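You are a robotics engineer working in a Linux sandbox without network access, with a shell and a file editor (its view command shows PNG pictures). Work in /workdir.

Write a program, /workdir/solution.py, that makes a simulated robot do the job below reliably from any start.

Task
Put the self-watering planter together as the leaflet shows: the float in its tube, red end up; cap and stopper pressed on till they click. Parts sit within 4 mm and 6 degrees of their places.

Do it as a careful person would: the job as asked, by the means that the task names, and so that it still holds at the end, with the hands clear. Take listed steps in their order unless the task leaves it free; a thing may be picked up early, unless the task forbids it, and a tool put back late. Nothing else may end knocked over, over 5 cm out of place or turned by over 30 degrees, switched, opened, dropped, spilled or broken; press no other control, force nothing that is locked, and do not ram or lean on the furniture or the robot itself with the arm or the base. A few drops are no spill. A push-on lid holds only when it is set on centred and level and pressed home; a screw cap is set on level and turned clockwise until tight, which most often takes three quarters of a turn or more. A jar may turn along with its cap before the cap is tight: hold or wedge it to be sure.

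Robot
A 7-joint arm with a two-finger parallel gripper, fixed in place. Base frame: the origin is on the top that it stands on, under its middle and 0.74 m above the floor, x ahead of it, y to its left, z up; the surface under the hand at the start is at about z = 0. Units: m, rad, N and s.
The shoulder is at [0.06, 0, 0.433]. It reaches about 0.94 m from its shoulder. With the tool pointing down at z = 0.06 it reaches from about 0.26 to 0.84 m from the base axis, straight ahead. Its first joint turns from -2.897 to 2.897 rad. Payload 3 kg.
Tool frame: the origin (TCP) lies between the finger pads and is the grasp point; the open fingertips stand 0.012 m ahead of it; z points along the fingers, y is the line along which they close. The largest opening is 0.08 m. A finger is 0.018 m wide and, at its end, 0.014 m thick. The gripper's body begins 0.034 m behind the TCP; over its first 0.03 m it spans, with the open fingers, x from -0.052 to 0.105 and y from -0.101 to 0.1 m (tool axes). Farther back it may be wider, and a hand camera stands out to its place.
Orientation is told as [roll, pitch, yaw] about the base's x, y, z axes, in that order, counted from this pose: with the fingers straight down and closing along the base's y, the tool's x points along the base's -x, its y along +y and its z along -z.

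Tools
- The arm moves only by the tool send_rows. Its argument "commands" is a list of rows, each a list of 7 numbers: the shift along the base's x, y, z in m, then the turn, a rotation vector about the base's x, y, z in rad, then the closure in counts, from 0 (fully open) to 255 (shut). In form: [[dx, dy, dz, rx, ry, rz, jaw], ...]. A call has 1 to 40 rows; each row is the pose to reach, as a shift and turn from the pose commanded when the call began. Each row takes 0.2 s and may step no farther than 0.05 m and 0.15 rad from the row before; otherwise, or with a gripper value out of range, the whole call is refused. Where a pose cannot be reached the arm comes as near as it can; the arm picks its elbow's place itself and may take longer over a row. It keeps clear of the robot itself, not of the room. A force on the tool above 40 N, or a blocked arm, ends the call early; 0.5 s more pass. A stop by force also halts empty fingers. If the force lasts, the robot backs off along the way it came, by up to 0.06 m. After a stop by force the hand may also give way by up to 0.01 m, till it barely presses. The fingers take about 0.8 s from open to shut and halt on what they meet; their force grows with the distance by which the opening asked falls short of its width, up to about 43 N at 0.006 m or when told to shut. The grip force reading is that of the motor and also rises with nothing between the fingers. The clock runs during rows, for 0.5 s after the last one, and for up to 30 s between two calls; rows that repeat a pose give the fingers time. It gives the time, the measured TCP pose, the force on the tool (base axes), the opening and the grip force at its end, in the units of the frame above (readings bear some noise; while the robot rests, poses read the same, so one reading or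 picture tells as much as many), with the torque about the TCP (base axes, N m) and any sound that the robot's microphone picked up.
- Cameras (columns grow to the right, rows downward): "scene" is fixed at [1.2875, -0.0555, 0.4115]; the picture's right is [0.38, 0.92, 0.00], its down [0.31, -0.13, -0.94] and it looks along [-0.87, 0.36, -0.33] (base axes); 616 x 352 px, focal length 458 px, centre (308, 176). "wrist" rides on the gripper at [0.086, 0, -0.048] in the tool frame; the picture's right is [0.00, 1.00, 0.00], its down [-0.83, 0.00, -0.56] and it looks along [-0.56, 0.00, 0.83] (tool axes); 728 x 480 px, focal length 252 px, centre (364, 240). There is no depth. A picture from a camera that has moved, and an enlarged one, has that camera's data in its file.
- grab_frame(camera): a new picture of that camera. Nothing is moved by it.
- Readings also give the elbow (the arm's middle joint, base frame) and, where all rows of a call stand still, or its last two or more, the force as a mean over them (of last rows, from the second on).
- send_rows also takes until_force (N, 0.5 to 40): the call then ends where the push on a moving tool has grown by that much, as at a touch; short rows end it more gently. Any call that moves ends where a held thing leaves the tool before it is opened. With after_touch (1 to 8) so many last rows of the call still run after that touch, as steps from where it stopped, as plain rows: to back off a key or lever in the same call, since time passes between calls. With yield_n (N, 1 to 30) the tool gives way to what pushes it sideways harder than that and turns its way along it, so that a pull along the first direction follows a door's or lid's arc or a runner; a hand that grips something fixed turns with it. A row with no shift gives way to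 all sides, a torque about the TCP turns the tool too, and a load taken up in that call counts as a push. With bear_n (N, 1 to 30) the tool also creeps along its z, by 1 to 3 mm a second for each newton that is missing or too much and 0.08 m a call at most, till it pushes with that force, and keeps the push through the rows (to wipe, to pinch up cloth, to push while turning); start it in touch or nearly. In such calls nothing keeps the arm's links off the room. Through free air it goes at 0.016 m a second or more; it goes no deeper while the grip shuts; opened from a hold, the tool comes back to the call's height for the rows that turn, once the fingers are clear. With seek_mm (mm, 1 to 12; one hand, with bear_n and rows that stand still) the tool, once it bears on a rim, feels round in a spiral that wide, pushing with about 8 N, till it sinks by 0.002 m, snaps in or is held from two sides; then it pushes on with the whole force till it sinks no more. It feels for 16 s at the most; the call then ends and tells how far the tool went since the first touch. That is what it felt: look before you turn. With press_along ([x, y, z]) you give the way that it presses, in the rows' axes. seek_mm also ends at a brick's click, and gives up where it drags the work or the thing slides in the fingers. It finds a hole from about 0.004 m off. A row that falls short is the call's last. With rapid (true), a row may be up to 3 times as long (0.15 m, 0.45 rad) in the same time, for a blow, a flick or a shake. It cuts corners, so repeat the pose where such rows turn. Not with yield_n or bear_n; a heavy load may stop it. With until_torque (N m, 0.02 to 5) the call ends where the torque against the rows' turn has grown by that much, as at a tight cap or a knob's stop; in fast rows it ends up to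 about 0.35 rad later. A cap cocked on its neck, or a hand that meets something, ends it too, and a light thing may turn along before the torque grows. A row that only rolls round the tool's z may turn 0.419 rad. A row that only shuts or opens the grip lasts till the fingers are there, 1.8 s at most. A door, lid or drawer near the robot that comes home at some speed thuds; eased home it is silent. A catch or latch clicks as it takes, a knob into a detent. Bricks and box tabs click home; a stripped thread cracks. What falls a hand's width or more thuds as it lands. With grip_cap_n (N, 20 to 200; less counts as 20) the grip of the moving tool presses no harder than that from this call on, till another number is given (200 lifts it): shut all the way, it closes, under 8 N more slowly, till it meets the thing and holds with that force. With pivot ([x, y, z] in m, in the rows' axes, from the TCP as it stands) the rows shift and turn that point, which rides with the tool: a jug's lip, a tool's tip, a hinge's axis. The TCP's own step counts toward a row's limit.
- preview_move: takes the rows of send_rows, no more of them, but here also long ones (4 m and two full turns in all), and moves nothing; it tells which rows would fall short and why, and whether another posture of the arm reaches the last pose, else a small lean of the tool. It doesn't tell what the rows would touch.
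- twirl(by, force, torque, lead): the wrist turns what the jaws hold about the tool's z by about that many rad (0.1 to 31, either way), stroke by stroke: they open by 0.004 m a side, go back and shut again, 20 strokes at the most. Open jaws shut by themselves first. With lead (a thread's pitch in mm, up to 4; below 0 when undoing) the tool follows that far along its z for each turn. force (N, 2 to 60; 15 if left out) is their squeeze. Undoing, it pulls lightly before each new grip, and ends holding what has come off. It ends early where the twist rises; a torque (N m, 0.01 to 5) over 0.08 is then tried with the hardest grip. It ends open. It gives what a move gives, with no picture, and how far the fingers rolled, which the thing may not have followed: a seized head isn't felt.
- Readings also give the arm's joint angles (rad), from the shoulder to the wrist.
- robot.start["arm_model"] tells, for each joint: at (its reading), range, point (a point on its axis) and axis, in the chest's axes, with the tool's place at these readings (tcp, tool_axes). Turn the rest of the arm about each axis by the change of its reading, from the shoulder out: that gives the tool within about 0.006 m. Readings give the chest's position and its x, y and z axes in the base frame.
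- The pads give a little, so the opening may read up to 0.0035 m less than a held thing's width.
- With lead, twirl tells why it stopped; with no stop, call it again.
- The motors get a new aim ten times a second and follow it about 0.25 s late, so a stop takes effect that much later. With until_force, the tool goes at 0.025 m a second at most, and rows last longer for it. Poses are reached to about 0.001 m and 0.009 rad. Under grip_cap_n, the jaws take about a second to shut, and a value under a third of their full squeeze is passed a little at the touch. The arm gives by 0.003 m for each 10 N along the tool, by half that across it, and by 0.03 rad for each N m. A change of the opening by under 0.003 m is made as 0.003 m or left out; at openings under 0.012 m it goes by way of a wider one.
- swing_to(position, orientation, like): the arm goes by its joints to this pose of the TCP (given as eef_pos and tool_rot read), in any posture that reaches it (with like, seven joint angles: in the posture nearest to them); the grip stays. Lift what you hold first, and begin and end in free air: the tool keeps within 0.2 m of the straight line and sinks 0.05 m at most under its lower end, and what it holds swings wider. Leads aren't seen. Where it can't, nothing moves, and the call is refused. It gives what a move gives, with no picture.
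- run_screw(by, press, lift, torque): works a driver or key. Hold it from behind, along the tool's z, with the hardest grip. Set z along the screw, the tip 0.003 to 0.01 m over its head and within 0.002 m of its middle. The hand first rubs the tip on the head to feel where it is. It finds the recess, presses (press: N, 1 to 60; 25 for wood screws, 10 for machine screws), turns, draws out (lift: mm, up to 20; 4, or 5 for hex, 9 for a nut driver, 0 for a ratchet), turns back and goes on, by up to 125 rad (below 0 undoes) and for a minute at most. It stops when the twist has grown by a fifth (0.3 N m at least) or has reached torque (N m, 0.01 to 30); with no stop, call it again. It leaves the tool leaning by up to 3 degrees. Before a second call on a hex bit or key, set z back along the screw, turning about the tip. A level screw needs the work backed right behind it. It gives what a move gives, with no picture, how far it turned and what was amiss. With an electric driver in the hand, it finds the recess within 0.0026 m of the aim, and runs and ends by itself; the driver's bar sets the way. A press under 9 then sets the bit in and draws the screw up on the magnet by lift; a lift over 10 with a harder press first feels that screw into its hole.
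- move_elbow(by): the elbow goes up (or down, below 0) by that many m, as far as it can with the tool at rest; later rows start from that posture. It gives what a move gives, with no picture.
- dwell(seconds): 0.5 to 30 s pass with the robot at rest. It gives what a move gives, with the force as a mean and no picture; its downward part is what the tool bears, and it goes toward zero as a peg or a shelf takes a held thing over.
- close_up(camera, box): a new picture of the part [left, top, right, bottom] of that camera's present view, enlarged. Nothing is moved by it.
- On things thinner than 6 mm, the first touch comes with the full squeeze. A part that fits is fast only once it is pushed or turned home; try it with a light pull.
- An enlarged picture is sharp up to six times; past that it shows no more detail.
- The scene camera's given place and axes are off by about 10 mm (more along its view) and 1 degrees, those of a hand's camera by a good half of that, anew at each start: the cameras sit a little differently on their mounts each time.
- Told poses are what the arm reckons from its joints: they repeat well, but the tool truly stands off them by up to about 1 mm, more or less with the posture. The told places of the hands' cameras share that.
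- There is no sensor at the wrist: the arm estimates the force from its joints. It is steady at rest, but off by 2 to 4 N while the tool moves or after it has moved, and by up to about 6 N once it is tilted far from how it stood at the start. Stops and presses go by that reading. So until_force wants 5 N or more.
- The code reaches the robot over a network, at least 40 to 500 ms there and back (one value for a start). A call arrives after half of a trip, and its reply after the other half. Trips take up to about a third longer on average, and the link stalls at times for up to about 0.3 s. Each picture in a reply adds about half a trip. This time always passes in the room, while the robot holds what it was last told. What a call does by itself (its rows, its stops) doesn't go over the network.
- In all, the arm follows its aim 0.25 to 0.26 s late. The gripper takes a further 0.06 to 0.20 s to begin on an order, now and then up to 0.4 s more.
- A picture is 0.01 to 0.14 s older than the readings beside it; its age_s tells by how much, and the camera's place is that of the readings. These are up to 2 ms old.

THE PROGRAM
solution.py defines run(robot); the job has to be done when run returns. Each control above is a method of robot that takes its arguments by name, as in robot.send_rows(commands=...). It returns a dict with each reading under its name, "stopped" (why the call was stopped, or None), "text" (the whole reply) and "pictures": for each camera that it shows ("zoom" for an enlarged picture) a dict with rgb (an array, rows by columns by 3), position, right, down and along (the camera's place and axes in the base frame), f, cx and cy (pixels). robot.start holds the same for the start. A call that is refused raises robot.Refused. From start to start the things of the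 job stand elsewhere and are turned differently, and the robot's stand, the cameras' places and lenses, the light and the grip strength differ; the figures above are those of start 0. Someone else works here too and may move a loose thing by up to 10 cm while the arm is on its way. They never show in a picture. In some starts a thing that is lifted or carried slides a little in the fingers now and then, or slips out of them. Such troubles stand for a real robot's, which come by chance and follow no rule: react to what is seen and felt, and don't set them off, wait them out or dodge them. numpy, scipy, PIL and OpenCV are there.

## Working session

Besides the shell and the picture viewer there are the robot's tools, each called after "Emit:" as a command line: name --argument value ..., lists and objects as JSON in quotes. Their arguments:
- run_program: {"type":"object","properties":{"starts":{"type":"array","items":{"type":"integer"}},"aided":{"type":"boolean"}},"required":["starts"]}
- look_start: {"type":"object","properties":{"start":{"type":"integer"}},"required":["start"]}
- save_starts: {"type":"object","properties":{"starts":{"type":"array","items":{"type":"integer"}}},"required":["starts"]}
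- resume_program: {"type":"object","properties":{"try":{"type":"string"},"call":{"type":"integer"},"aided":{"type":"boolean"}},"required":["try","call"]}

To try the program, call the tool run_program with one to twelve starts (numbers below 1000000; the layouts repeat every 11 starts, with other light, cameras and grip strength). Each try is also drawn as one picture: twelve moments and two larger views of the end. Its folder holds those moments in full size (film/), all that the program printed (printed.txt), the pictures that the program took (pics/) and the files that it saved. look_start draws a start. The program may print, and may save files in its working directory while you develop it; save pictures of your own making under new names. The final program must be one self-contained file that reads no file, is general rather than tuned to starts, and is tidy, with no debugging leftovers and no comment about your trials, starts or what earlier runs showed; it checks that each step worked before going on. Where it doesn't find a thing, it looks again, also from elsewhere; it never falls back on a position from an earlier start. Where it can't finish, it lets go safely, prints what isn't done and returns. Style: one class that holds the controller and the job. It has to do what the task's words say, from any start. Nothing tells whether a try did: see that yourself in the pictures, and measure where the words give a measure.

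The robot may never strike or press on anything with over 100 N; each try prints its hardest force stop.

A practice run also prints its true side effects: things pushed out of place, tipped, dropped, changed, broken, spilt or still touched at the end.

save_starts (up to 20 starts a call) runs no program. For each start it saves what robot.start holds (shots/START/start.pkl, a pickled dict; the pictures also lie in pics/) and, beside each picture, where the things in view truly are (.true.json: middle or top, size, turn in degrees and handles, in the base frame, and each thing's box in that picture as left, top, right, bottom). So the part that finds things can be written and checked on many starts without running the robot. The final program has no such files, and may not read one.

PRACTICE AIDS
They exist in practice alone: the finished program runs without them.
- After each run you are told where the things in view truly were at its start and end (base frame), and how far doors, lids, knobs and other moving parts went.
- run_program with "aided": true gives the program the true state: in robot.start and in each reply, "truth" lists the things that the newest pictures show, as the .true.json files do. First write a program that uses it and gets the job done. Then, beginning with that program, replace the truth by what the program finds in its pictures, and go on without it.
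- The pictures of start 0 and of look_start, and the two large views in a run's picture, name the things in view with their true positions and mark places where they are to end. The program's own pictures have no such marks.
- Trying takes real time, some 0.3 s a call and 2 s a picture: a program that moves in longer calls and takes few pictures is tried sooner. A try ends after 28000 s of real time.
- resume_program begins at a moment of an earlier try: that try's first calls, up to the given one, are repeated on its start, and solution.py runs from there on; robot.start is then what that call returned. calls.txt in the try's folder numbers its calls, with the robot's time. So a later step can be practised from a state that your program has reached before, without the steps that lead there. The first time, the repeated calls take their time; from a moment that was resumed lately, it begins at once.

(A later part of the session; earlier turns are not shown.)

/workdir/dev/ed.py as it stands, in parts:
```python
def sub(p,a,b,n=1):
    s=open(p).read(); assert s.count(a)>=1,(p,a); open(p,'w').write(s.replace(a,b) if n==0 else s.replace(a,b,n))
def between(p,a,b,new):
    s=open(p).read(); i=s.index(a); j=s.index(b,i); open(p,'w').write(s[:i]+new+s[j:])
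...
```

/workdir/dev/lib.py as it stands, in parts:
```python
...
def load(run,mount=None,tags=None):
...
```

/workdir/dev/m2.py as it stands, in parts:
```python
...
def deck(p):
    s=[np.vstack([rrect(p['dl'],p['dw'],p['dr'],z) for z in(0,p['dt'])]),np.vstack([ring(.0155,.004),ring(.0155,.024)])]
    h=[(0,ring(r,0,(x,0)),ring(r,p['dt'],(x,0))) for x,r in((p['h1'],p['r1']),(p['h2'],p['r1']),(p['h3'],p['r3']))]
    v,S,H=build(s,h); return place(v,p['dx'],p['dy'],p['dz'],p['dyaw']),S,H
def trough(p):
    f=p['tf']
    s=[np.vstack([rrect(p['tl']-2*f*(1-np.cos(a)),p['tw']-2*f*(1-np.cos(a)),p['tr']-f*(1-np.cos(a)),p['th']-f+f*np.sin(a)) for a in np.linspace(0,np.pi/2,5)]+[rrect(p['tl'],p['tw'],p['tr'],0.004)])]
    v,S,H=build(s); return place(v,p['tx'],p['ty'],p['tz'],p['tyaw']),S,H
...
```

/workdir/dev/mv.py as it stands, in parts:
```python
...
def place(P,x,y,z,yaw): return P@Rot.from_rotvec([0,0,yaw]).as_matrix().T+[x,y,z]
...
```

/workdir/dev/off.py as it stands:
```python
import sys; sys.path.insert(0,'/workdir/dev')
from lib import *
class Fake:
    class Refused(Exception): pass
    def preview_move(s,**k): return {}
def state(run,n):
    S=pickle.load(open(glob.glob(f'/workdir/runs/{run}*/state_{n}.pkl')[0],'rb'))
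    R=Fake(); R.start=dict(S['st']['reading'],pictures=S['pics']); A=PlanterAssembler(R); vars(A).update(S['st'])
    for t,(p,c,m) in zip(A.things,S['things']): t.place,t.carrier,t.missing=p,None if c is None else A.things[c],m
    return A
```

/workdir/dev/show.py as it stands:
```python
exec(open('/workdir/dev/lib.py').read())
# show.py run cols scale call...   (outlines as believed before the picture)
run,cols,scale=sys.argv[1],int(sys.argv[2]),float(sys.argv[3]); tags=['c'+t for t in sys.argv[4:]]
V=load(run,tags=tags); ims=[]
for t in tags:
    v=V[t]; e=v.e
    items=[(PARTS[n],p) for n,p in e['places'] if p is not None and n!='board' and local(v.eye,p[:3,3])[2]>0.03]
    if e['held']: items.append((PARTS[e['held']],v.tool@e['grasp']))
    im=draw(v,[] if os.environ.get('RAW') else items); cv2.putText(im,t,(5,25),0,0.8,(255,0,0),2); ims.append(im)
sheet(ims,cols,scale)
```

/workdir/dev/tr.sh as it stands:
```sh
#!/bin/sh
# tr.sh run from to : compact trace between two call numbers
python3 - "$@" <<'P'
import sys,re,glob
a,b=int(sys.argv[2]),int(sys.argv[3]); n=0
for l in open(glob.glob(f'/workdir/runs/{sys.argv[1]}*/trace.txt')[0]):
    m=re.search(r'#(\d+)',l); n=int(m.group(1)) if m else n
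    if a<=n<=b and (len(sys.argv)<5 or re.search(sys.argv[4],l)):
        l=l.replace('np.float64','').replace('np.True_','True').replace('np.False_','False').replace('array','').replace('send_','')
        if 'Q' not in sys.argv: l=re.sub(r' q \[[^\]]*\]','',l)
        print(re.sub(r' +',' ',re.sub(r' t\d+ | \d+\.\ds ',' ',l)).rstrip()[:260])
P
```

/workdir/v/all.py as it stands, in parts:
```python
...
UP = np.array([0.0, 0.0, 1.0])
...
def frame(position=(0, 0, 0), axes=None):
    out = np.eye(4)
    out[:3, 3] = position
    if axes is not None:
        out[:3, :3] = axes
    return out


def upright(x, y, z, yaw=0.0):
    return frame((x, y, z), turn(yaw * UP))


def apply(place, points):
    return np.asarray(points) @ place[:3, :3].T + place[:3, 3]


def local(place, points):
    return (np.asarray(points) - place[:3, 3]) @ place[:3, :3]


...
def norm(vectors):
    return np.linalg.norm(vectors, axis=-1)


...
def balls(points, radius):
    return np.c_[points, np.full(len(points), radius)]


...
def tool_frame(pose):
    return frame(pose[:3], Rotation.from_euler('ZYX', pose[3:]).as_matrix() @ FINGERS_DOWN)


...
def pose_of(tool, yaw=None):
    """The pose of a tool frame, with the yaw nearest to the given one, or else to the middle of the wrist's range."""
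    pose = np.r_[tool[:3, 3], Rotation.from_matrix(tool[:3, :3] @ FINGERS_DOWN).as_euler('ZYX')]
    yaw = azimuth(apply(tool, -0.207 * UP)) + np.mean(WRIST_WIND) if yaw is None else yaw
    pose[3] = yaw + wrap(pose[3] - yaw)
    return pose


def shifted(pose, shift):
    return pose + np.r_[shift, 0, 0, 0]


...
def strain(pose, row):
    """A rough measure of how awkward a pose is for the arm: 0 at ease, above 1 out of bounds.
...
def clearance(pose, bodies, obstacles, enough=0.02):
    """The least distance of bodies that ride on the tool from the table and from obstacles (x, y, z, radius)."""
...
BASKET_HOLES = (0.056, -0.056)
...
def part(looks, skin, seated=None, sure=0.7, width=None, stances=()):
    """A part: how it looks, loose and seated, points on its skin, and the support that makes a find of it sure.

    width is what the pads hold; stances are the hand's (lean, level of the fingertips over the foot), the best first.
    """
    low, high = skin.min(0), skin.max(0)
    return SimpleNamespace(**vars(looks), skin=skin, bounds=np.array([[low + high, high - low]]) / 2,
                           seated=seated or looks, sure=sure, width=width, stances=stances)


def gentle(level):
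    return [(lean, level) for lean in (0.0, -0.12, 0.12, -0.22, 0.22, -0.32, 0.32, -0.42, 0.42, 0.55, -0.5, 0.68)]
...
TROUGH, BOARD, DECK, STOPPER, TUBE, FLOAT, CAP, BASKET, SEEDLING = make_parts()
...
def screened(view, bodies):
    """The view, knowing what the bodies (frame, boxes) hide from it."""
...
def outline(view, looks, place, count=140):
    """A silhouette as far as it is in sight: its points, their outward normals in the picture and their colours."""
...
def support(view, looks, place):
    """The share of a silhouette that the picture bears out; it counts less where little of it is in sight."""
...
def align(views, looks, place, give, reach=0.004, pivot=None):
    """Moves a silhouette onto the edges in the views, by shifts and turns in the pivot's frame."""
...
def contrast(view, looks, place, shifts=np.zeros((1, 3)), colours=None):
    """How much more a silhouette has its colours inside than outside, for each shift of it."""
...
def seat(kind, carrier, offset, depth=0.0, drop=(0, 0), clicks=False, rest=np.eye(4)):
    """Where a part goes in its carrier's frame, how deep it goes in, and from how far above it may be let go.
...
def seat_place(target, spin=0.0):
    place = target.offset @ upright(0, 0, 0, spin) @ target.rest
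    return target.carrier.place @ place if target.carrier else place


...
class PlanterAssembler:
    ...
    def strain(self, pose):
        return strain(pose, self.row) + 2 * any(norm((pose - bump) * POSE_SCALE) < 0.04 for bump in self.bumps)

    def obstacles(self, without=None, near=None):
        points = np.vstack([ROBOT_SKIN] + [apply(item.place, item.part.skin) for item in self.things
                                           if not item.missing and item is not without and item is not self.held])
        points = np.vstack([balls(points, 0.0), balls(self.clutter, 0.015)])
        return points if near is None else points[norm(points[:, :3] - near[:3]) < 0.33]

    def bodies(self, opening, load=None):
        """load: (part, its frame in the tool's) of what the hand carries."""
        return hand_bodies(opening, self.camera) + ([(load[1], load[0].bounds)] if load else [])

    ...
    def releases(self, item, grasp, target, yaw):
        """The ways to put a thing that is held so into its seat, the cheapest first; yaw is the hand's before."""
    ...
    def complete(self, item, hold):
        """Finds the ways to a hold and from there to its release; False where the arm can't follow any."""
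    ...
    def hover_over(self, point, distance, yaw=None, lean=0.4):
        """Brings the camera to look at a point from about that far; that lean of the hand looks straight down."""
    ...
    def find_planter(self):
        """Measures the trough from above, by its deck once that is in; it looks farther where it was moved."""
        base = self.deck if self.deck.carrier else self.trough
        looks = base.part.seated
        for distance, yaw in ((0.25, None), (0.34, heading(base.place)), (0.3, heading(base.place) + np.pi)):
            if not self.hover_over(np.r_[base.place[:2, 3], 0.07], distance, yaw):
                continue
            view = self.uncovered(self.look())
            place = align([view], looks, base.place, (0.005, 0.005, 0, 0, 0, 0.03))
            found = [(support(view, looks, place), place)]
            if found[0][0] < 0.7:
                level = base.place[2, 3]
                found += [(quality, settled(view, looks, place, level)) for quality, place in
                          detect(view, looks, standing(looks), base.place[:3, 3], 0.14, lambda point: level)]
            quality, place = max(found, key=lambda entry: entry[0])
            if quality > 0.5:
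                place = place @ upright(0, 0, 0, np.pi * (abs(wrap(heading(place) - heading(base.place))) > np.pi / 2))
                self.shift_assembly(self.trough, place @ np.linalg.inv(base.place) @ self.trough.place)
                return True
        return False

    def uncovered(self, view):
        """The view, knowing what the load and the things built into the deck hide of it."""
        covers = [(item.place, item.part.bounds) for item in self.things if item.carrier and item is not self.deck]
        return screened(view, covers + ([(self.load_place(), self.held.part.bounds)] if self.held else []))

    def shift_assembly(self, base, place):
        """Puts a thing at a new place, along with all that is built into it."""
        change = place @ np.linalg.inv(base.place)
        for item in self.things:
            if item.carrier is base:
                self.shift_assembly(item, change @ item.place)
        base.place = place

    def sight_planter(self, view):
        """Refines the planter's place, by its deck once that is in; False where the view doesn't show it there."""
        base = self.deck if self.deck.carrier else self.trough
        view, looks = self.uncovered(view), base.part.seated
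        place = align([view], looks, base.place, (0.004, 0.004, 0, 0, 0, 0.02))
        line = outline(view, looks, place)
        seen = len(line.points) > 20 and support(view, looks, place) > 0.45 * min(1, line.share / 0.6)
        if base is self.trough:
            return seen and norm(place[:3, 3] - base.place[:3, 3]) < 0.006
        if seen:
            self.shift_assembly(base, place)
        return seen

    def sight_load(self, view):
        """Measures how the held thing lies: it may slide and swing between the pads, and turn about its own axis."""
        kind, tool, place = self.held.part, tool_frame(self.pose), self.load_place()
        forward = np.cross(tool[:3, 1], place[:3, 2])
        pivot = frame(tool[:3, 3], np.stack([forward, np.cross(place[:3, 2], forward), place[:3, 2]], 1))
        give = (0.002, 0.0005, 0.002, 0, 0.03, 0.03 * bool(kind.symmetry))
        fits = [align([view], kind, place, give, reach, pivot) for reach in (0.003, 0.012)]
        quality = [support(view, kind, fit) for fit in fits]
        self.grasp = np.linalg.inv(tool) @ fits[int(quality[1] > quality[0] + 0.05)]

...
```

```bash
cd /workdir && cat > dev/t8.py <<'E'
from off import *
import time
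for run,n in (('018_start2',128),('018_start10',127),('018_start3',115)):
    A=state(run,n)
    target=seat(BASKET,A.deck,(BASKET_HOLES[0],0,-0.03),0.035,(0,0.003))
    item=min((o for o in A.things if o.part is BASKET),key=lambda o:norm(o.place[:2,3]))
    holds=A.holds(item); print(run,len(holds),seat_place(target)[:3,3],A.tube.place[:3,3],A.cap.place[:3,3],A.stopper.place[:3,3])
    seen={}
    for h in sorted(holds,key=lambda h:h.cost):
        key=tuple(h.grasp[:3].round(3).flat)
        if key in seen: continue
        seen[key]=r=A.releases(item,h.grasp,target,h.pose[3])
        print(h.pose.round(2),round(h.cost,2),len(r),[(x.pose[3:5].round(2).tolist(),x.drop,round(x.cost,2)) for x in r[:3]], r and A.complete(item,SimpleNamespace(**{**vars(h),'release':r[0]})))
E
python3 dev/t8.py 2>&1 | cut -c1-220
```

```text
018_start2 339 [0.481 0.293 0.029] [0.533 0.29  0.011] [0.534 0.291 0.105] [0.424 0.296 0.074]
[0.64 0.31 0.06 0.79 0.   0.  ] 0.94 6 [([0.6, 0.0], np.float64(0.0), np.float64(3.81)), ([0.73, 0.0], np.float64(0.0), np.float64(4.07)), ([3.74, 0.0], np.float64(0.0), np.float64(4.5))] True
[ 0.64  0.31  0.06  0.65 -0.12  0.  ] 1.16 5 [([0.73, -0.12], np.float64(0.0), np.float64(3.02)), ([-0.84, -0.12], np.float64(0.0), np.float64(3.37)), ([-0.71, -0.12], np.float64(0.003), np.float64(4.48))] False
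[ 0.64  0.31  0.06  0.79  0.12 -0.  ] 1.24 5 [([2.3, 0.12], np.float64(0.0), np.float64(3.38)), ([3.87, 0.12], np.float64(0.0), np.float64(3.92)), ([2.43, 0.12], np.float64(0.003), np.float64(4.55))] False
[ 0.64  0.31  0.06  2.36 -0.22  0.  ] 1.51 7 [([0.73, -0.22], np.float64(0.0), np.float64(3.34)), ([0.86, -0.22], np.float64(0.0), np.float64(3.37)), ([-0.84, -0.22], np.float64(0.0), np.float64(3.76))] False
[0.64 0.31 0.06 0.79 0.22 0.  ] 1.54 7 [([2.3, 0.22], np.float64(0.0), np.float64(3.34)), ([2.17, 0.22], np.float64(0.0), np.float64(3.35)), ([2.43, 0.22], np.float64(0.003), np.float64(3.45))] False
[ 0.64  0.31  0.06  2.36 -0.32  0.  ] 1.81 7 [([0.73, -0.32], np.float64(0.0), np.float64(3.37)), ([-0.84, -0.32], np.float64(0.0), np.float64(3.77)), ([0.6, -0.32], np.float64(0.0), np.float64(4.12))] False
[0.64 0.31 0.06 0.79 0.32 0.  ] 1.84 7 [([2.3, 0.32], np.float64(0.0), np.float64(3.35)), ([2.17, 0.32], np.float64(0.0), np.float64(3.67)), ([3.87, 0.32], np.float64(0.0), np.float64(3.92))] False
[ 0.64  0.31  0.06  2.36 -0.42  0.  ] 2.11 7 [([0.73, -0.42], np.float64(0.0), np.float64(3.34)), ([0.6, -0.42], np.float64(0.0), np.float64(3.44)), ([-0.84, -0.42], np.float64(0.0), np.float64(3.75))] False
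[ 0.64  0.31  0.06 -0.13  0.42 -0.  ] 2.24 7 [([2.3, 0.42], np.float64(0.0), np.float64(3.54)), ([2.43, 0.42], np.float64(0.0), np.float64(3.95)), ([3.74, 0.42], np.float64(0.0), np.float64(3.97))] False
[ 0.64  0.31  0.06 -0.52  0.55  0.  ] 2.42 4 [([2.43, 0.55], np.float64(0.0), np.float64(4.52)), ([2.3, 0.55], np.float64(0.0), np.float64(4.78)), ([3.74, 0.55], np.float64(0.0), np.float64(5.11))] True
[ 0.64  0.31  0.06  2.36 -0.5   0.  ] 2.58 2 [([0.73, -0.5], np.float64(0.0), np.float64(3.4)), ([-0.84, -0.5], np.float64(0.0), np.float64(3.83))] False
[ 0.64  0.31  0.06 -0.65  0.68  0.  ] 3.28 0 [] []
018_start10 298 [0.483 0.258 0.028] [0.535 0.254 0.01 ] [0.535 0.255 0.104] [0.427 0.262 0.073]
[0.64 0.31 0.06 0.13 0.   0.  ] 1.01 6 [([-0.74, 0.0], np.float64(0.0), np.float64(4.0)), ([2.4, 0.0], np.float64(0.0), np.float64(4.36)), ([0.7, 0.0], np.float64(0.0), np.float64(4.82))] False
[ 0.64  0.31  0.06  0.13 -0.12  0.  ] 1.16 4 [([0.7, -0.12], np.float64(0.0), np.float64(3.14)), ([-0.87, -0.12], np.float64(0.0), np.float64(3.25)), ([0.57, -0.12], np.float64(0.003), np.float64(4.74))] False
[0.64 0.31 0.06 0.13 0.12 0.  ] 1.31 4 [([2.27, 0.12], np.float64(0.0), np.float64(3.54)), ([3.84, 0.12], np.float64(0.0), np.float64(4.17)), ([2.4, 0.12], np.float64(0.0), np.float64(5.28))] False
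[ 0.64  0.31  0.06 -0.26 -0.22 -0.  ] 1.5 7 [([-0.87, -0.22], np.float64(0.0), np.float64(3.08)), ([0.7, -0.22], np.float64(0.0), np.float64(3.22)), ([0.83, -0.22], np.float64(0.0), np.float64(3.27))] False
[0.64 0.31 0.06 0.13 0.22 0.  ] 1.61 7 [([2.27, 0.22], np.float64(0.0), np.float64(3.47)), ([2.4, 0.22], np.float64(0.003), np.float64(3.77)), ([2.14, 0.22], np.float64(0.0), np.float64(4.0))] False
[ 0.64  0.31  0.06 -0.26 -0.32 -0.  ] 1.8 7 [([-0.87, -0.32], np.float64(0.0), np.float64(3.12)), ([0.7, -0.32], np.float64(0.0), np.float64(3.21)), ([0.83, -0.32], np.float64(0.0), np.float64(3.54))] False
[0.64 0.31 0.06 0.79 0.32 0.  ] 1.84 7 [([2.27, 0.32], np.float64(0.0), np.float64(3.34)), ([3.84, 0.32], np.float64(0.0), np.float64(4.03)), ([2.4, 0.32], np.float64(0.0), np.float64(4.61))] False
[ 0.64  0.31  0.06  2.36 -0.42  0.  ] 2.11 7 [([0.7, -0.42], np.float64(0.0), np.float64(3.35)), ([-0.87, -0.42], np.float64(0.0), np.float64(3.74)), ([-0.74, -0.42], np.float64(0.0), np.float64(4.14))] False
[ 0.64  0.31  0.06 -0.13  0.42 -0.  ] 2.23 7 [([2.27, 0.42], np.float64(0.0), np.float64(3.53)), ([2.4, 0.42], np.float64(0.0), np.float64(4.0)), ([3.84, 0.42], np.float64(0.0), np.float64(4.25))] False
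[ 0.64  0.31  0.06 -0.52  0.55  0.  ] 2.42 5 [([2.4, 0.55], np.float64(0.0), np.float64(4.61)), ([2.54, 0.55], np.float64(0.003), np.float64(4.92)), ([3.71, 0.55], np.float64(0.0), np.float64(5.11))] True
[ 0.64  0.31  0.06  2.36 -0.5   0.  ] 2.63 2 [([0.7, -0.5], np.float64(0.0), np.float64(3.41)), ([-0.87, -0.5], np.float64(0.0), np.float64(4.0))] False
[ 0.64  0.31  0.06 -0.65  0.68  0.  ] 3.24 0 [] []
018_start3 333 [0.484 0.297 0.029] [0.536 0.301 0.011] [0.537 0.301 0.105] [0.427 0.293 0.074]
[0.64 0.31 0.06 0.79 0.   0.  ] 0.94 4 [([0.85, 0.0], np.float64(0.0), np.float64(3.27)), ([3.99, 0.0], np.float64(0.0), np.float64(4.6)), ([-0.59, 0.0], np.float64(0.0), np.float64(5.02))] True
[ 0.64  0.31  0.06  0.65 -0.12  0.  ] 1.11 7 [([0.85, -0.12], np.float64(0.0), np.float64(3.05)), ([-0.72, -0.12], np.float64(0.0), np.float64(3.34)), ([0.98, -0.12], np.float64(0.0), np.float64(3.96))] True
[ 0.64  0.31  0.06  0.79  0.12 -0.  ] 1.24 7 [([2.42, 0.12], np.float64(0.0), np.float64(3.41)), ([3.99, 0.12], np.float64(0.0), np.float64(4.39)), ([2.55, 0.12], np.float64(0.0), np.float64(4.6))] True
[ 0.64  0.31  0.06  2.36 -0.22  0.  ] 1.51 7 [([0.98, -0.22], np.float64(0.0), np.float64(3.34)), ([0.72, -0.22], np.float64(0.003), np.float64(3.56)), ([-0.72, -0.22], np.float64(0.0), np.float64(3.7))] True
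[0.64 0.31 0.06 0.79 0.22 0.  ] 1.54 7 [([2.42, 0.22], np.float64(0.0), np.float64(3.34)), ([2.29, 0.22], np.float64(0.0), np.float64(3.38)), ([3.86, 0.22], np.float64(0.003), np.float64(4.04))] True
[ 0.64  0.31  0.06  2.36 -0.32  0.  ] 1.81 7 [([0.72, -0.32], np.float64(0.003), np.float64(2.99)), ([0.85, -0.32], np.float64(0.0), np.float64(3.42)), ([-0.72, -0.32], np.float64(0.0), np.float64(3.74))] True
[0.64 0.31 0.06 0.79 0.32 0.  ] 1.84 7 [([2.42, 0.32], np.float64(0.0), np.float64(3.38)), ([3.86, 0.32], np.float64(0.003), np.float64(3.49)), ([2.55, 0.32], np.float64(0.0), np.float64(3.89))] True
[ 0.64  0.31  0.06  2.36 -0.42  0.  ] 2.11 6 [([0.85, -0.42], np.float64(0.0), np.float64(3.31)), ([-0.72, -0.42], np.float64(0.0), np.float64(3.7)), ([-0.59, -0.42], np.float64(0.0), np.float64(3.74))] True
[ 0.64  0.31  0.06 -0.13  0.42 -0.  ] 2.24 6 [([2.42, 0.42], np.float64(0.0), np.float64(3.57)), ([2.55, 0.42], np.float64(0.0), np.float64(3.67)), ([3.73, 0.42], np.float64(0.003), np.float64(4.49))] True
[ 0.64  0.31  0.06 -0.52  0.55  0.  ] 2.42 5 [([2.55, 0.55], np.float64(0.0), np.float64(4.62)), ([2.42, 0.55], np.float64(0.0), np.float64(4.8)), ([3.86, 0.55], np.float64(0.0), np.float64(5.23))] True
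[ 0.64  0.31  0.06  2.36 -0.5   0.  ] 2.6 2 [([0.85, -0.5], np.float64(0.0), np.float64(3.37)), ([-0.72, -0.5], np.float64(0.0), np.float64(3.76))] True
[ 0.64  0.31  0.06 -0.65  0.68  0.  ] 3.27 0 [] []
```

```bash
cd /workdir && cat dev/ed.py && dev/tr.sh 018_start6 188 270 | grep -v off | cut -c1-200
```

```text
def sub(p,a,b,n=1):
    s=open(p).read(); assert s.count(a)>=1,(p,a); open(p,'w').write(s.replace(a,b) if n==0 else s.replace(a,b,n))
def between(p,a,b,new):
    s=open(p).read(); i=s.index(a); j=s.index(b,i); open(p,'w').write(s[:i]+new+s[j:])
A,B,C,D=('/workdir/src/a_geometry.py','/workdir/src/b_parts.py','/workdir/src/c_vision.py','/workdir/src/d_job.py'); T='/workdir/dev/trace.py'
inspect #188 (True, 'seedling@[0.36 0.289 0.08 ] err[-1.2 -1. 0.5] dyaw0.6 tilt0.0/0', ([ 0.6, -0.3, -0.1]))
STEP #188 seedling
plan #189 ('seedling', (([0.735, 0.309, 0.069, 2.224, 0. , 0. ]), 0.054, ([0., 0., 1.]), (2.2)))
 #190 [0.36 0.29 0.164] [2.03 0.01 0. ] gap 0.0542 F [1.2, 1.8, -1.2]
 #191 [0.735 0.309 0.124] [2.22 0. 0. ] gap 0.0542 F [-0.6, -0.4, 0.1]
refresh #192 ['seedling']
 #193 [0.735 0.309 0.125] [2.23 0. 0. ] gap 0.0542 F [-1.9, 1.2, -0.7]
 #194 [0.735 0.31 0.07 ] [2.24 0. 0. ] gap 0.0542 F [-1.1, 0.5, 0.1] 7
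between_fingers #195 (True, 'seedling@[0.735 0.309 0.056] err[-1. 0.3 0.2] dyaw0.5 tilt0.0/0')
 #196 [0.735 0.31 0.07 ] [2.24 0. 0. ] gap 0.0331 F [-1.1, 0.4, 0.2]
 #197 [0.735 0.31 0.104] [ 2.23 0. -0. ] gap 0.0331 F [-1.9, 0.7, -1.9]
pick #197 (True, 'seedling', '')
 #199 [0.735 0.31 0.205] [ 2.23 0. -0. ] gap 0.0 F [1.1, 0.8, -2.0] row 7: the held thing left the tool
insert #199 (False, 'seedling')
 #201 [0.691 0.354 0.224] [2.36 0.4 0. ] gap 0.0 F [-1.3, 2.0, 0.1]
 #204 [0.655 0.175 0.192] [ 0.78 0. -0. ] gap 0.0 F [-0.2, 0.7, 0.8]
find #205 (True, 'seedling@[0.694 0.157 0.02 ] err[-0.9 -0.3 -0.2] dyaw1.0 tilt84.0/84')
plan #205 ('seedling', None)
plan #206 ('seedling', (([ 0.7 , 0.153, 0.023, 2.541, -0.366, -0. ]), 0.045, ([0., 0., 1.]), (2.57)))
 #207 [0.655 0.175 0.192] [ 0.78 0. -0. ] gap 0.046 F [-0.2, 0.7, 0.8]
 #208 [0.7 0.153 0.078] [ 2.54 -0.37 0. ] gap 0.046 F [-0.9, 0.9, 0.0]
refresh #209 ['seedling']
 #210 [0.7 0.153 0.078] [ 2.55 -0.36 -0.01] gap 0.046 F [1.2, -0.3, -0.4]
 #211 [0.699 0.152 0.024] [ 2.54 -0.36 0. ] gap 0.046 F [-0.2, 0.2, -0.6] 7
between_fingers #212 (True, 'seedling@[0.694 0.156 0.02 ] err[-1.4 -0.5 -0.2] dyaw1.3 tilt84.0/84')
 #213 [0.699 0.152 0.024] [ 2.54 -0.36 0. ] gap 0.0343 F [-0.2, 0.2, -0.5]
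 #214 [0.7 0.153 0.058] [ 2.54 -0.37 0. ] gap 0.0343 F [1.7, 0.4, -3.6]
pick #214 (True, 'seedling', 'aside')
 #216 [0.527 0.085 0.079] [2.85 1.1 0.01] gap 0.0343 F [1.0, -0.9, 1.0]
sight_load #217 ('seedling@[0.531 0.082 0.071] err[-0.3 -0.9 -0.5] dyaw-0.0 tilt0.6/0', (0.81))
 #218 [0.527 0.086 0.059] [ 2.89 1.09 -0.01] gap 0.0343 F [0.7, 2.5, -1.0]
 #219 [0.527 0.086 0.055] [ 2.89 1.09 -0.01] gap 0.0343 F [-0.4, 1.7, 1.4] 6 row 6: touch
lower #219 (True, 'seedling', ([ 0.1, 0.2, -0.4]), 0, ([ 2.9 , 1.09, -0. ]))
 #220 [0.527 0.086 0.055] [ 2.89 1.09 -0.01] gap 0.0542 F [-0.3, 1.5, 1.1]
 #221 [0.468 0.103 0.086] [ 2.89 1.09 -0.01] gap 0.0542 F [1.3, 2.5, 0.5]
insert #221 (True, 'seedling')
plan #222 ('seedling', (([0.531, 0.084, 0.06 , 2.618, 0. , 0. ]), 0.054, ([0., 0., 1.]), (2.11)))
 #223 [0.468 0.103 0.086] [ 2.89 1.09 -0.01] gap 0.0542 F [1.2, 2.5, 0.5]
 #224 [0.53 0.084 0.115] [2.62 0. 0. ] gap 0.0542 F [1.5, -0.1, 0.2]
refresh #225 ['seedling']
 #226 [0.531 0.085 0.116] [ 2.62 -0.01 -0. ] gap 0.0542 F [-0.1, 0.4, -3.1]
 #227 [0.529 0.085 0.061] [ 2.62 0. -0. ] gap 0.0542 F [-0.4, 1.2, -0.2] 7
between_fingers #228 (True, 'seedling@[0.53 0.085 0.047] err[-1.2 -0.3 0.3] dyaw0.5 tilt0.0/0')
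 #229 [0.529 0.085 0.061] [ 2.62 0. -0. ] gap 0.0335 F [-0.6, 0.8, -1.1]
 #230 [0.53 0.085 0.095] [2.62 0. 0. ] gap 0.0335 F [0.3, 0.1, -2.3]
pick #230 (True, 'seedling', '')
 #232 [0.343 0.277 0.206] [ 2.29 0. -0. ] gap 0.0059 F [1.9, 0.9, -1.1] row 22: the held thing left the tool
insert #232 (False, 'seedling')
 #234 [0.298 0.32 0.223] [2.36 0.39 0. ] gap 0.0051 F [0.7, 1.5, -0.2]
 #237 [0.277 0.37 0.255] [ 0.79 0. -0. ] gap 0.0047 F [-0.7, 2.2, -1.0]
 #240 [0.387 0.201 0.223] [ 0.78 0.4 -0. ] gap 0.0047 F [-0.6, 1.0, 0.1]
 #243 [0.475 0.22 0.192] [ 2.36 0. -0. ] gap 0.0047 F [0.6, -0.6, -1.4]
 #246 [0.439 0.321 0.223] [2.36 0.4 0. ] gap 0.0047 F [-1.5, 1.6, 0.5]
 #249 [0.413 0.39 0.192] [ 0.79 -0. 0. ] gap 0.0047 F [-0.6, 0.4, -1.3]
 #252 [0.246 0.32 0.223] [0.78 0.4 0. ] gap 0.0047 F [-1.6, 1.1, -1.0]
 #255 [0.255 0.353 0.255] [ 2.35 0. -0.01] gap 0.0047 F [-0.2, 0.2, -1.0]
 #258 [0.282 0.392 0.223] [2.88 0.4 0.01] gap 0.0047 F [-1.5, 0.8, -0.7]
 #261 [0.354 0.297 0.284] [1.32 0. 0. ] gap 0.0043 F [-0.5, 1.8, -0.7]
find #262 (True, 'seedling@[0.358 0.291 0.079] err[-2.8 0.9 0.3] dyaw0.4 tilt3.2/0')
plan #263 ('seedling', (([ 0.359, 0.29 , 0.093, 1.97 , -0.049, 0.024]), 0.054, ([0., 0., 1.]), (6.45)))
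 #264 [0.354 0.297 0.284] [1.32 0. 0. ] gap 0.0546 F [-0.6, 2.0, -0.3]
 #265 [0.359 0.289 0.148] [ 1.97 -0.05 0.02] gap 0.0546 F [-1.5, 1.1, -0.2]
refresh #266 []
 #268 [0.314 0.336 0.223] [ 2.35 0.4 -0. ] gap 0.0546 F [-1.4, 1.5, -1.5]
```

View /workdir/runs/018_start6/film.png

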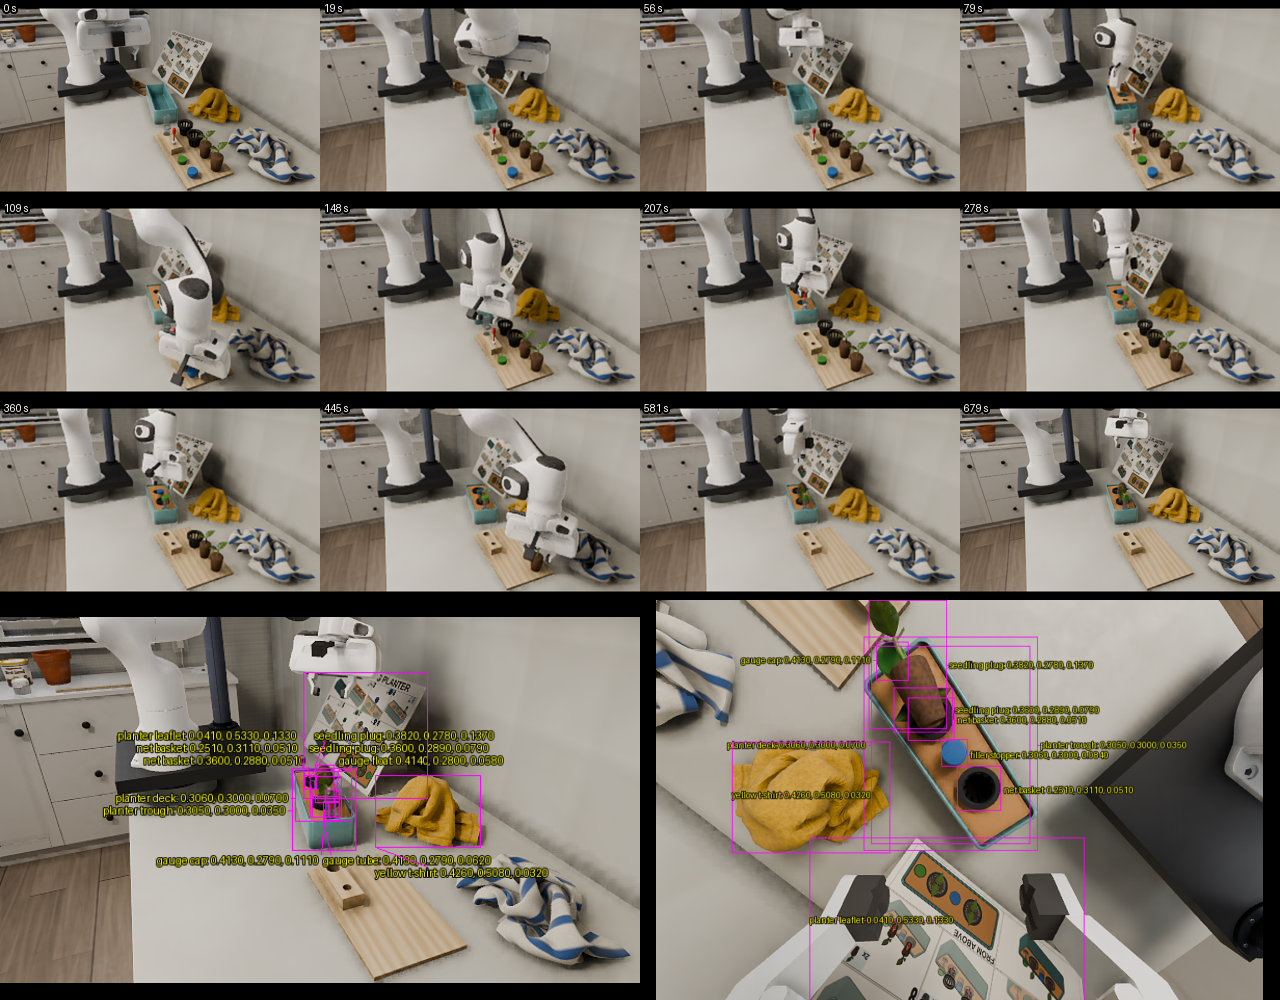

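```bash
cd /workdir && cat dev/slides.py; ls runs; grep -h "left the tool" runs/*/trace.txt | cut -c1-60 | wc -l; grep "left the tool" runs/*/trace.txt | cut -c1-90; python3 dev/slides.py 018 2>&1 | tail -50
```

```text
import sys,pickle,glob,numpy as np
src=''.join(open(f).read() for f in sorted(glob.glob('/workdir/src/[ab]*.py'))); exec(src)
K={k.name:k for k in (DECK,STOPPER,TUBE,FLOAT,CAP,BASKET,SEEDLING)}
N={'planter deck':'deck','filler stopper':'stopper','gauge tube':'tube','gauge float':'float','gauge cap':'cap','net basket':'basket','seedling plug':'seedling'}
np.set_printoptions(precision=1,suppress=True)
for r in sys.argv[1:]:
  for d in sorted(glob.glob(f'/workdir/runs/{r}*/log.pkl')):
    out=[];n=0
    for e in pickle.load(open(d,'rb')):
        if not e.get('held') or not e.get('truth'): continue
        tool=tool_frame(np.r_[e['pos'],e['rot'][::-1]]); pl=tool@e['grasp']; k=K[e['held']]
        c=apply(pl,k.middle); L=[t for t in e['truth'] if N.get(t['name'])==k.name]
        if not L: continue
        t=min(L,key=lambda t:norm(c-t['centre'])); n+=1
        dlt=(t['centre']-c)*1e3
        if norm(dlt)>2.6 or abs(t['tilt']-np.degrees(tilt(pl)))>2: out.append(f"{e['tag']}:{k.name}{dlt} tilt{t['tilt']}")
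    print(d.split('/')[-2],n,' | '.join(out))
002_start0
003_start0
004_start0
005_start10
006_start10
007_start8
008_start1
009_start1
010_start0
010_start8
011_start3
011_start4
011_start7
012_start0
013_start0
014_start0
014_start4
014_start7
015_start1
015_start4
015_start7
016_start4
017_start1
017_start4
018_start10
018_start2
018_start3
018_start5
018_start6
018_start9
5
runs/014_start0/trace.txt:   #215 t477 send_ [0.689 0.313 0.195] [ 0.66 -0.12  0.  ] gap 0
runs/018_start6/trace.txt:   #125 t292 send_ [0.533 0.309 0.164] [ 0.79  0.12 -0.  ] gap 0
runs/018_start6/trace.txt:   #199 t450 send_ [0.735 0.31  0.205] [ 2.23  0.   -0.  ] gap 0
runs/018_start6/trace.txt:   #232 t513 send_ [0.343 0.277 0.206] [ 2.29  0.   -0.  ] gap 0
runs/018_start9/trace.txt:   #138 t305 send_ [0.635 0.314 0.171] [ 0.65 -0.12  0.  ] gap 0
018_start10 17 
018_start2 17 
018_start3 9 
018_start5 11 c42:deck[ 3.6  0.  -1.9] tilt45 | c45:deck[ 0.   0.5 -3.1] tilt3
018_start6 11 c160:basket[-0.2 -0.2 -2.8] tilt1
018_start9 13 c45:deck[-1.5  2.6 -0.7] tilt0
```

```bash
cd /workdir && python3 - <<'E'
exec(open('dev/ed.py').read())
sub(B,'''    low, high = skin.min(0), skin.max(0)
    return SimpleNamespace(**vars(looks), skin=skin, bounds=np.array([[low + high, high - low]]) / 2,
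                           seated=seated or looks, sure=sure, width=width, stances=stances)
''','''    low, high = skin.min(0), skin.max(0)
    shares = [(1, 1, 1)] if looks.symmetry else [(1, 0.38, 1), (0.75, 0.75, 1), (0.38, 1, 1)]
    bounds = np.array([[low + high, (high - low) * share] for share in shares]) / 2
    return SimpleNamespace(**vars(looks), skin=skin, bounds=bounds, seated=seated or looks, sure=sure, width=width,
                           stances=stances)
''')
E
python3 dev/t8.py 2>&1 | awk '{print $NF}' | tr '\n' ' '
cat > dev/t9.py <<'E'
from off import *
A=state('018_start3',149)
b=[t for t in A.things if t.part is BASKET]; b.sort(key=lambda t:-local(A.deck.place,t.place[:3,3])[0])
item=[t for t in A.things if t.part is SEEDLING][0]
for bi,bk in enumerate(b):
  tg=seat(SEEDLING,bk,(0,0,0.004),0.042,(0,0.0045)); P=seat_place(tg); obs=A.obstacles(item,P[:3,3]); own=balls(apply(P,SEEDLING.skin[SEEDLING.skin[:,2]>0.06]),0)
  print('basket',bi,P[:3,3])
  for lean,level in ((0.6,.041),(0.7,.041),(0.8,.041),(0.9,.041),(0.7,.038),(0.8,.038),(0.9,.038),(0.9,.035)):
    for spin in (0,np.pi):
     for ds in (0,0.26,0.52):
      height = level + max(0.012 * np.cos(lean) + 0.009 * abs(np.sin(lean)), 0.006)
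      tool=P@upright(0,0,0,spin+ds)@tool_frame(np.array([0.003*np.sin(lean),0,height,0,lean,0])); pose=pose_of(tool)
      bod=A.bodies(0.0365+0.012)
      r=[round(1e3*clearance(shifted(pose,d*UP),bod,obs),1) for d in (0.003,0.006,0.009,0.012)]
      o=[round(1e3*clearance(pose,A.bodies(w),own),1) for w in (0.0335,0.0545)]
      if r[-1]>1 and min(o)>-1: print(lean,level,round(spin+ds,2),'room',r,'leaf',o,'strain',round(A.strain(pose),2))
E
python3 dev/t9.py | sed 's/np.float64//g'
```

```text
0.074] True True True True True True True True True True True [] 0.073] True True True True True True True True True True True [] 0.074] True True True True True True True True True True True [] basket 0 [0.484 0.297 0.033]
0.7 0.041 3.14 room [(-4.9), (-3.0), (-0.8), (1.7)] leaf [(0.2), (0.2)] strain 0
basket 1 [0.372 0.291 0.033]
0.7 0.041 0 room [(-5.1), (-3.0), (-0.7), (1.8)] leaf [(0.2), (0.2)] strain 0
0.7 0.041 3.14 room [(2.3), (5.1), (8.1), (11.1)] leaf [(0.2), (0.2)] strain 0
0.8 0.041 3.14 room [(2.0), (5.0), (8.0), (11.0)] leaf [(1.9), (1.9)] strain 0
0.9 0.041 3.14 room [(2.0), (5.0), (8.0), (11.0)] leaf [(3.8), (3.8)] strain 0
0.9 0.041 3.4 room [(2.0), (5.0), (8.0), (11.0)] leaf [(-0.6), (-0.6)] strain 0
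0.8 0.038 3.14 room [(-0.6), (2.0), (5.0), (8.0)] leaf [(-0.2), (-0.2)] strain 0
0.9 0.038 3.14 room [(-0.6), (2.0), (5.0), (8.0)] leaf [(3.0), (3.0)] strain 0
0.9 0.038 3.4 room [(-0.5), (2.0), (5.0), (8.0)] leaf [(-0.3), (-0.3)] strain 0
0.9 0.035 3.14 room [(-2.7), (-0.6), (2.0), (5.0)] leaf [(4.6), (4.6)] strain 0
0.9 0.035 3.4 room [(-1.6), (-0.5), (2.0), (5.0)] leaf [(2.0), (2.0)] strain 0
0.9 0.035 3.66 room [(-2.8), (-0.6), (2.0), (5.0)] leaf [(-0.7), (-0.7)] strain 0
```

```bash
cd /workdir && python3 dev/show.py 018_start5 3 0.7 39 42 45 && dev/tr.sh 018_start5 36 58 | grep -v off | cut -c1-170
```

```text
 #36 [0.12 0.298 0.121] [-2.07 -0.42 -0. ] gap 0.0288 F [1.9, -1.0, 0.3]
pick #36 (True, 'deck', '')
 #38 [0.407 0.296 0.118] [-2.31 -0.42 0. ] gap 0.0288 F [2.6, -1.5, -0.7]
sight_load #39 ('deck@[0.408 0.296 0.107] err[-1.3 -2. -0.2] dyaw0.2 tilt0.4/0', (0.64))
sight_planter #39 (False, 'trough@[0.408 0.296 0.035] err[-0.2 -0.7 -0. ] dyaw0.0 tilt0.0/0')
 #41 [0.346 0.296 0.242] [ 3.14 0.4 -0.01] gap 0.0286 F [-2.0, 0.9, -0.1]
find_planter #42 (True, 'trough@[0.41 0.295 0.035] err[ 1.8 -1.9 -0. ] dyaw0.6 tilt0.0/0')
 #44 [0.41 0.294 0.118] [-2.3 -0.43 0. ] gap 0.0286 F [2.9, -1.2, -0.6]
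sight_load #45 ('deck@[0.41 0.294 0.104] err[-0.5 -0.9 0. ] dyaw0.7 tilt1.4/3', (0.45))
sight_planter #45 (False, 'trough@[0.41 0.295 0.035] err[ 1.8 -1.9 -0. ] dyaw0.6 tilt0.0/0')
 #46 [0.409 0.295 0.101] [-2.3 -0.4 0. ] gap 0.0286 F [2.1, -2.8, 0.1]
 #47 [0.409 0.296 0.09 ] [-2.31 -0.41 0.01] gap 0.0286 F [-0.3, -2.6, 1.9] 6 row 7: touch
 #48 [0.412 0.294 0.1 ] [-2.3 -0.4 -0.01] gap 0.0286 F [2.3, -0.5, -0.5]
 #49 [0.412 0.296 0.091] [-2.3 -0.4 0. ] gap 0.0286 F [1.8, -1.7, 0.4] 6 row 8: touch
 #50 [0.41 0.297 0.1 ] [-2.3 -0.41 -0. ] gap 0.0286 F [1.9, -0.8, -0.8]
 #51 [0.411 0.296 0.091] [-2.3 -0.4 0. ] gap 0.0286 F [2.7, -2.4, 0.6] 6 row 8: touch
 #52 [0.408 0.297 0.1 ] [-2.3 -0.41 -0. ] gap 0.0286 F [2.4, -2.4, -0.3]
 #53 [0.408 0.296 0.09 ] [-2.3 -0.4 0.01] gap 0.0286 F [1.7, -1.9, 0.9] 6 row 9: touch
 #54 [0.408 0.296 0.1 ] [-2.3 -0.41 -0.01] gap 0.0286 F [3.1, -1.8, -0.8]
 #55 [0.408 0.295 0.086] [-2.3 -0.41 -0.01] gap 0.0286 F [3.0, -2.2, 0.7] 6 row 10: touch
lower #55 (True, 'deck', ([-1.5, -0.3, 2.4]), 0, ([ 3.98, -0.4 , -0. ]))
 #56 [0.408 0.295 0.086] [-2.3 -0.4 0. ] gap 0.0376 F [3.1, -2.3, 1.4]
 #57 [0.409 0.295 0.156] [-2.3 -0.4 0. ] gap 0.0376 F [2.4, -2.0, 0.0]
insert #57 (True, 'deck')
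inspect #58 (True, 'deck@[0.409 0.295 0.071] err[-0.4 -1.3 0.6] dyaw0.3 tilt0.0/0', ([-1.3, -0.4, 0.6]))
STEP #58 stopper
```

View /workdir/v/a.png

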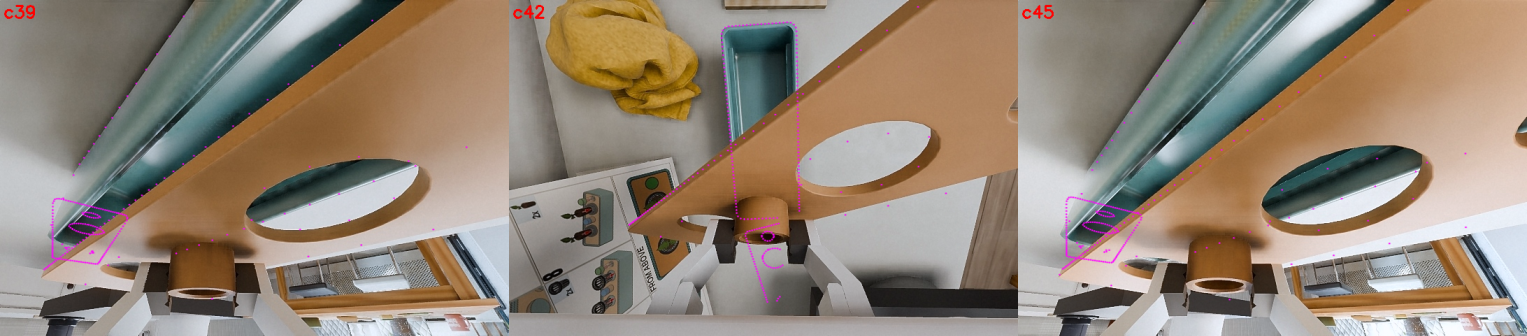

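```bash
cd /workdir && cat > dev/t10.py <<'E'
from off import *
for d in sorted(glob.glob('runs/01[5-8]*')):
    r=d.split('/')[1]; L=pickle.load(open(d+'/log.pkl','rb')); tags=[e['tag'] for e in L if e['held']=='deck' and 'zoom' in e['pics']][:1]
    for t,v in load(r,tags=tags).items():
        P=dict(v.e['places'])['trough']; v=screened(v,[(v.tool@v.e['grasp'],DECK.bounds)]); out=[]
        for s in ((0,0),(.01,0),(-.01,0),(.04,0),(-.04,0),(0,.01),(0,-.01),(0,.04),(0,-.04)):
            Q=P@frame((*s,0)); line=outline(v,TROUGH,Q); out.append('%.2f/%.2f'%(support(v,TROUGH,Q)/max(1e-3,min(1,line.share/.6)),contrast(v,TROUGH,Q)[0]))
        print(r,t,round(outline(v,TROUGH,P).share,2),*out)
E
python3 dev/t10.py
```

```text
015_start1 c39 0.3 0.29/0.48 0.28/0.44 0.29/0.48 0.23/0.33 0.23/0.57 0.00/0.14 0.00/-0.03 0.02/0.02 0.00/0.00
015_start4 c39 0.0 0.00/0.00 0.00/0.00 0.00/0.00 0.00/0.00 0.00/0.00 0.00/0.00 0.00/0.00 0.00/0.00 0.00/0.00
015_start7 c36 0.34 0.02/0.25 0.02/0.23 0.00/0.24 0.09/0.20 0.00/0.29 0.00/0.03 0.03/0.54 0.04/0.03 0.00/-0.09Traceback (most recent call last):
  File "/workdir/dev/t10.py", line 3, in <module>
    r=d.split('/')[1]; L=pickle.load(open(d+'/log.pkl','rb')); tags=[e['tag'] for e in L if e['held']=='deck' and 'zoom' in e['pics']][:1]
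                                     ~~~~^^^^^^^^^^^^^^^^^^^
FileNotFoundError: [Errno 2] No such file or directory: 'runs/016_start4/log.pkl'
```

```bash
cd /workdir && python3 - <<'E'
exec(open('dev/ed.py').read())
between(D,'    def sight_planter(self, view):','    def sight_load','''    def sight_planter(self, view):
        """False where a view tells that the planter was moved; once the deck is in, its place is refined as well."""
        view = self.uncovered(view)
        if not self.deck.carrier:
            return outline(view, TROUGH, self.trough.place).share < 0.15 or contrast(view, TROUGH, self.trough.place)[0] > 0.12
        place = align([view], DECK.seated, self.deck.place, (0.004, 0.004, 0, 0, 0, 0.02))
        line = outline(view, DECK.seated, place)
        seen = len(line.points) > 20 and support(view, DECK.seated, place) > 0.35 * min(1, line.share / 0.6)
        if seen:
            self.shift_assembly(self.deck, place)
        return seen

''')
sub(D,'''            if not self.hover_over(np.r_[base.place[:2, 3], 0.07], distance, yaw):
                continue''','''            if not self.hover_over(np.r_[base.place[:2, 3], 0.07], distance, yaw, max(self.pose[4], 0) if self.held else 0.4):
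                continue''')
sub(D,'''                self.shift_assembly(self.trough, place @ np.linalg.inv(base.place) @ self.trough.place)
                return True''','''                if not self.held or norm(place[:3, 3] - base.place[:3, 3]) > 0.004:
                    self.shift_assembly(self.trough, place @ np.linalg.inv(base.place) @ self.trough.place)
                return True''')
E
ls shots/8 shots/8/pics runs/010_start8 runs/007_start8; cat shots/8/pics/*scene*.true.json | head -c 2500
```

```text
runs/007_start8:
calls.txt
film
film.png
log.pkl
pics
printed.txt
solution.py

runs/010_start8:
calls.txt
film
film.png
log.pkl
pics
printed.txt
solution.py

shots/8:
pics
start.pkl

shots/8/pics:
000_scene.json
000_scene.png
000_scene.true.json
000_wrist.json
000_wrist.png
000_wrist.true.json
{"time_s": 0.0, "things": [{"name": "planter trough", "centre": [0.016, 0.448, 0.035], "size": [0.27, 0.1, 0.07], "yaw": 28.0, "tilt": 0, "foot_top_z": [0.0, 0.07], "box": [338, 151, 386, 230]}, {"name": "planter deck", "centre": [-0.226, 0.197, 0.012], "size": [0.256, 0.086, 0.024], "yaw": 66.0, "tilt": 0, "foot_top_z": [0.0, 0.024], "box": [302, 132, 351, 162]}, {"name": "gauge tube", "centre": [0.219, 0.552, 0.061], "size": [0.031, 0.029, 0.104], "yaw": 45.0, "tilt": 0, "foot_top_z": [0.009, 0.113], "box": [353, 205, 370, 246]}, {"name": "gauge float", "centre": [0.262, 0.594, 0.053], "size": [0.014, 0.014, 0.088], "yaw": 45.0, "tilt": 0, "foot_top_z": [0.009, 0.097], "box": [368, 232, 377, 265]}, {"name": "net basket", "centre": [0.155, 0.601, 0.032], "size": [0.058, 0.058, 0.046], "yaw": 45.0, "tilt": 0, "foot_top_z": [0.009, 0.055], "box": [383, 218, 413, 250]}, {"name": "seedling plug", "centre": [0.254, 0.7, 0.056], "size": [0.037, 0.068, 0.095], "yaw": 45.0, "tilt":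 0, "foot_top_z": [0.009, 0.104], "box": [417, 244, 453, 298]}, {"name": "net basket", "centre": [0.206, 0.652, 0.032], "size": [0.058, 0.058, 0.046], "yaw": 45.0, "tilt": 0, "foot_top_z": [0.009, 0.055], "box": [398, 238, 431, 274]}, {"name": "seedling plug", "centre": [0.299, 0.745, 0.056], "size": [0.037, 0.068, 0.095], "yaw": 45.0, "tilt": 0, "foot_top_z": [0.009, 0.104], "box": [435, 268, 476, 326]}, {"name": "filler stopper", "centre": [0.353, 0.686, 0.021], "size": [0.031, 0.031, 0.024], "yaw": 45.0, "tilt": 0, "foot_top_z": [0.009, 0.033], "box": [390, 309, 411, 331]}, {"name": "gauge cap", "centre": [0.307, 0.64, 0.016], "size": [0.03, 0.03, 0.014], "yaw": 45.0, "tilt": 0, "foot_top_z": [0.009, 0.023], "box": [375, 286, 393, 304]}]}
```

Emit:
look_start --start 8

```text
time: 0.0
eef_pos: [0.4754, 0.2953, 0.2805]
tool_rot: [0.0, 0.0, 0.0]
wrist_force: [0.0, 0.0, 0.0]
torque: [0.0, 0.0, 0.0]
finger_gap: 0.0799
grip_force: 0.0
joint angles: [0.616, 0.117, 0.0, 2.354, 0.0, 0.67, 0.618]
elbow: [0.1571, 0.0692, 0.737]
chest position: [0.0001, -0.0001, 0.433]
chest axes: [[1.0, 0.0002, 0.0], [-0.0002, 1.0, 0.0], [0.0, 0.0, 1.0]]
pictures: runs/019_start8/pics/000_scene.png, runs/019_start8/pics/000_wrist.png
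```

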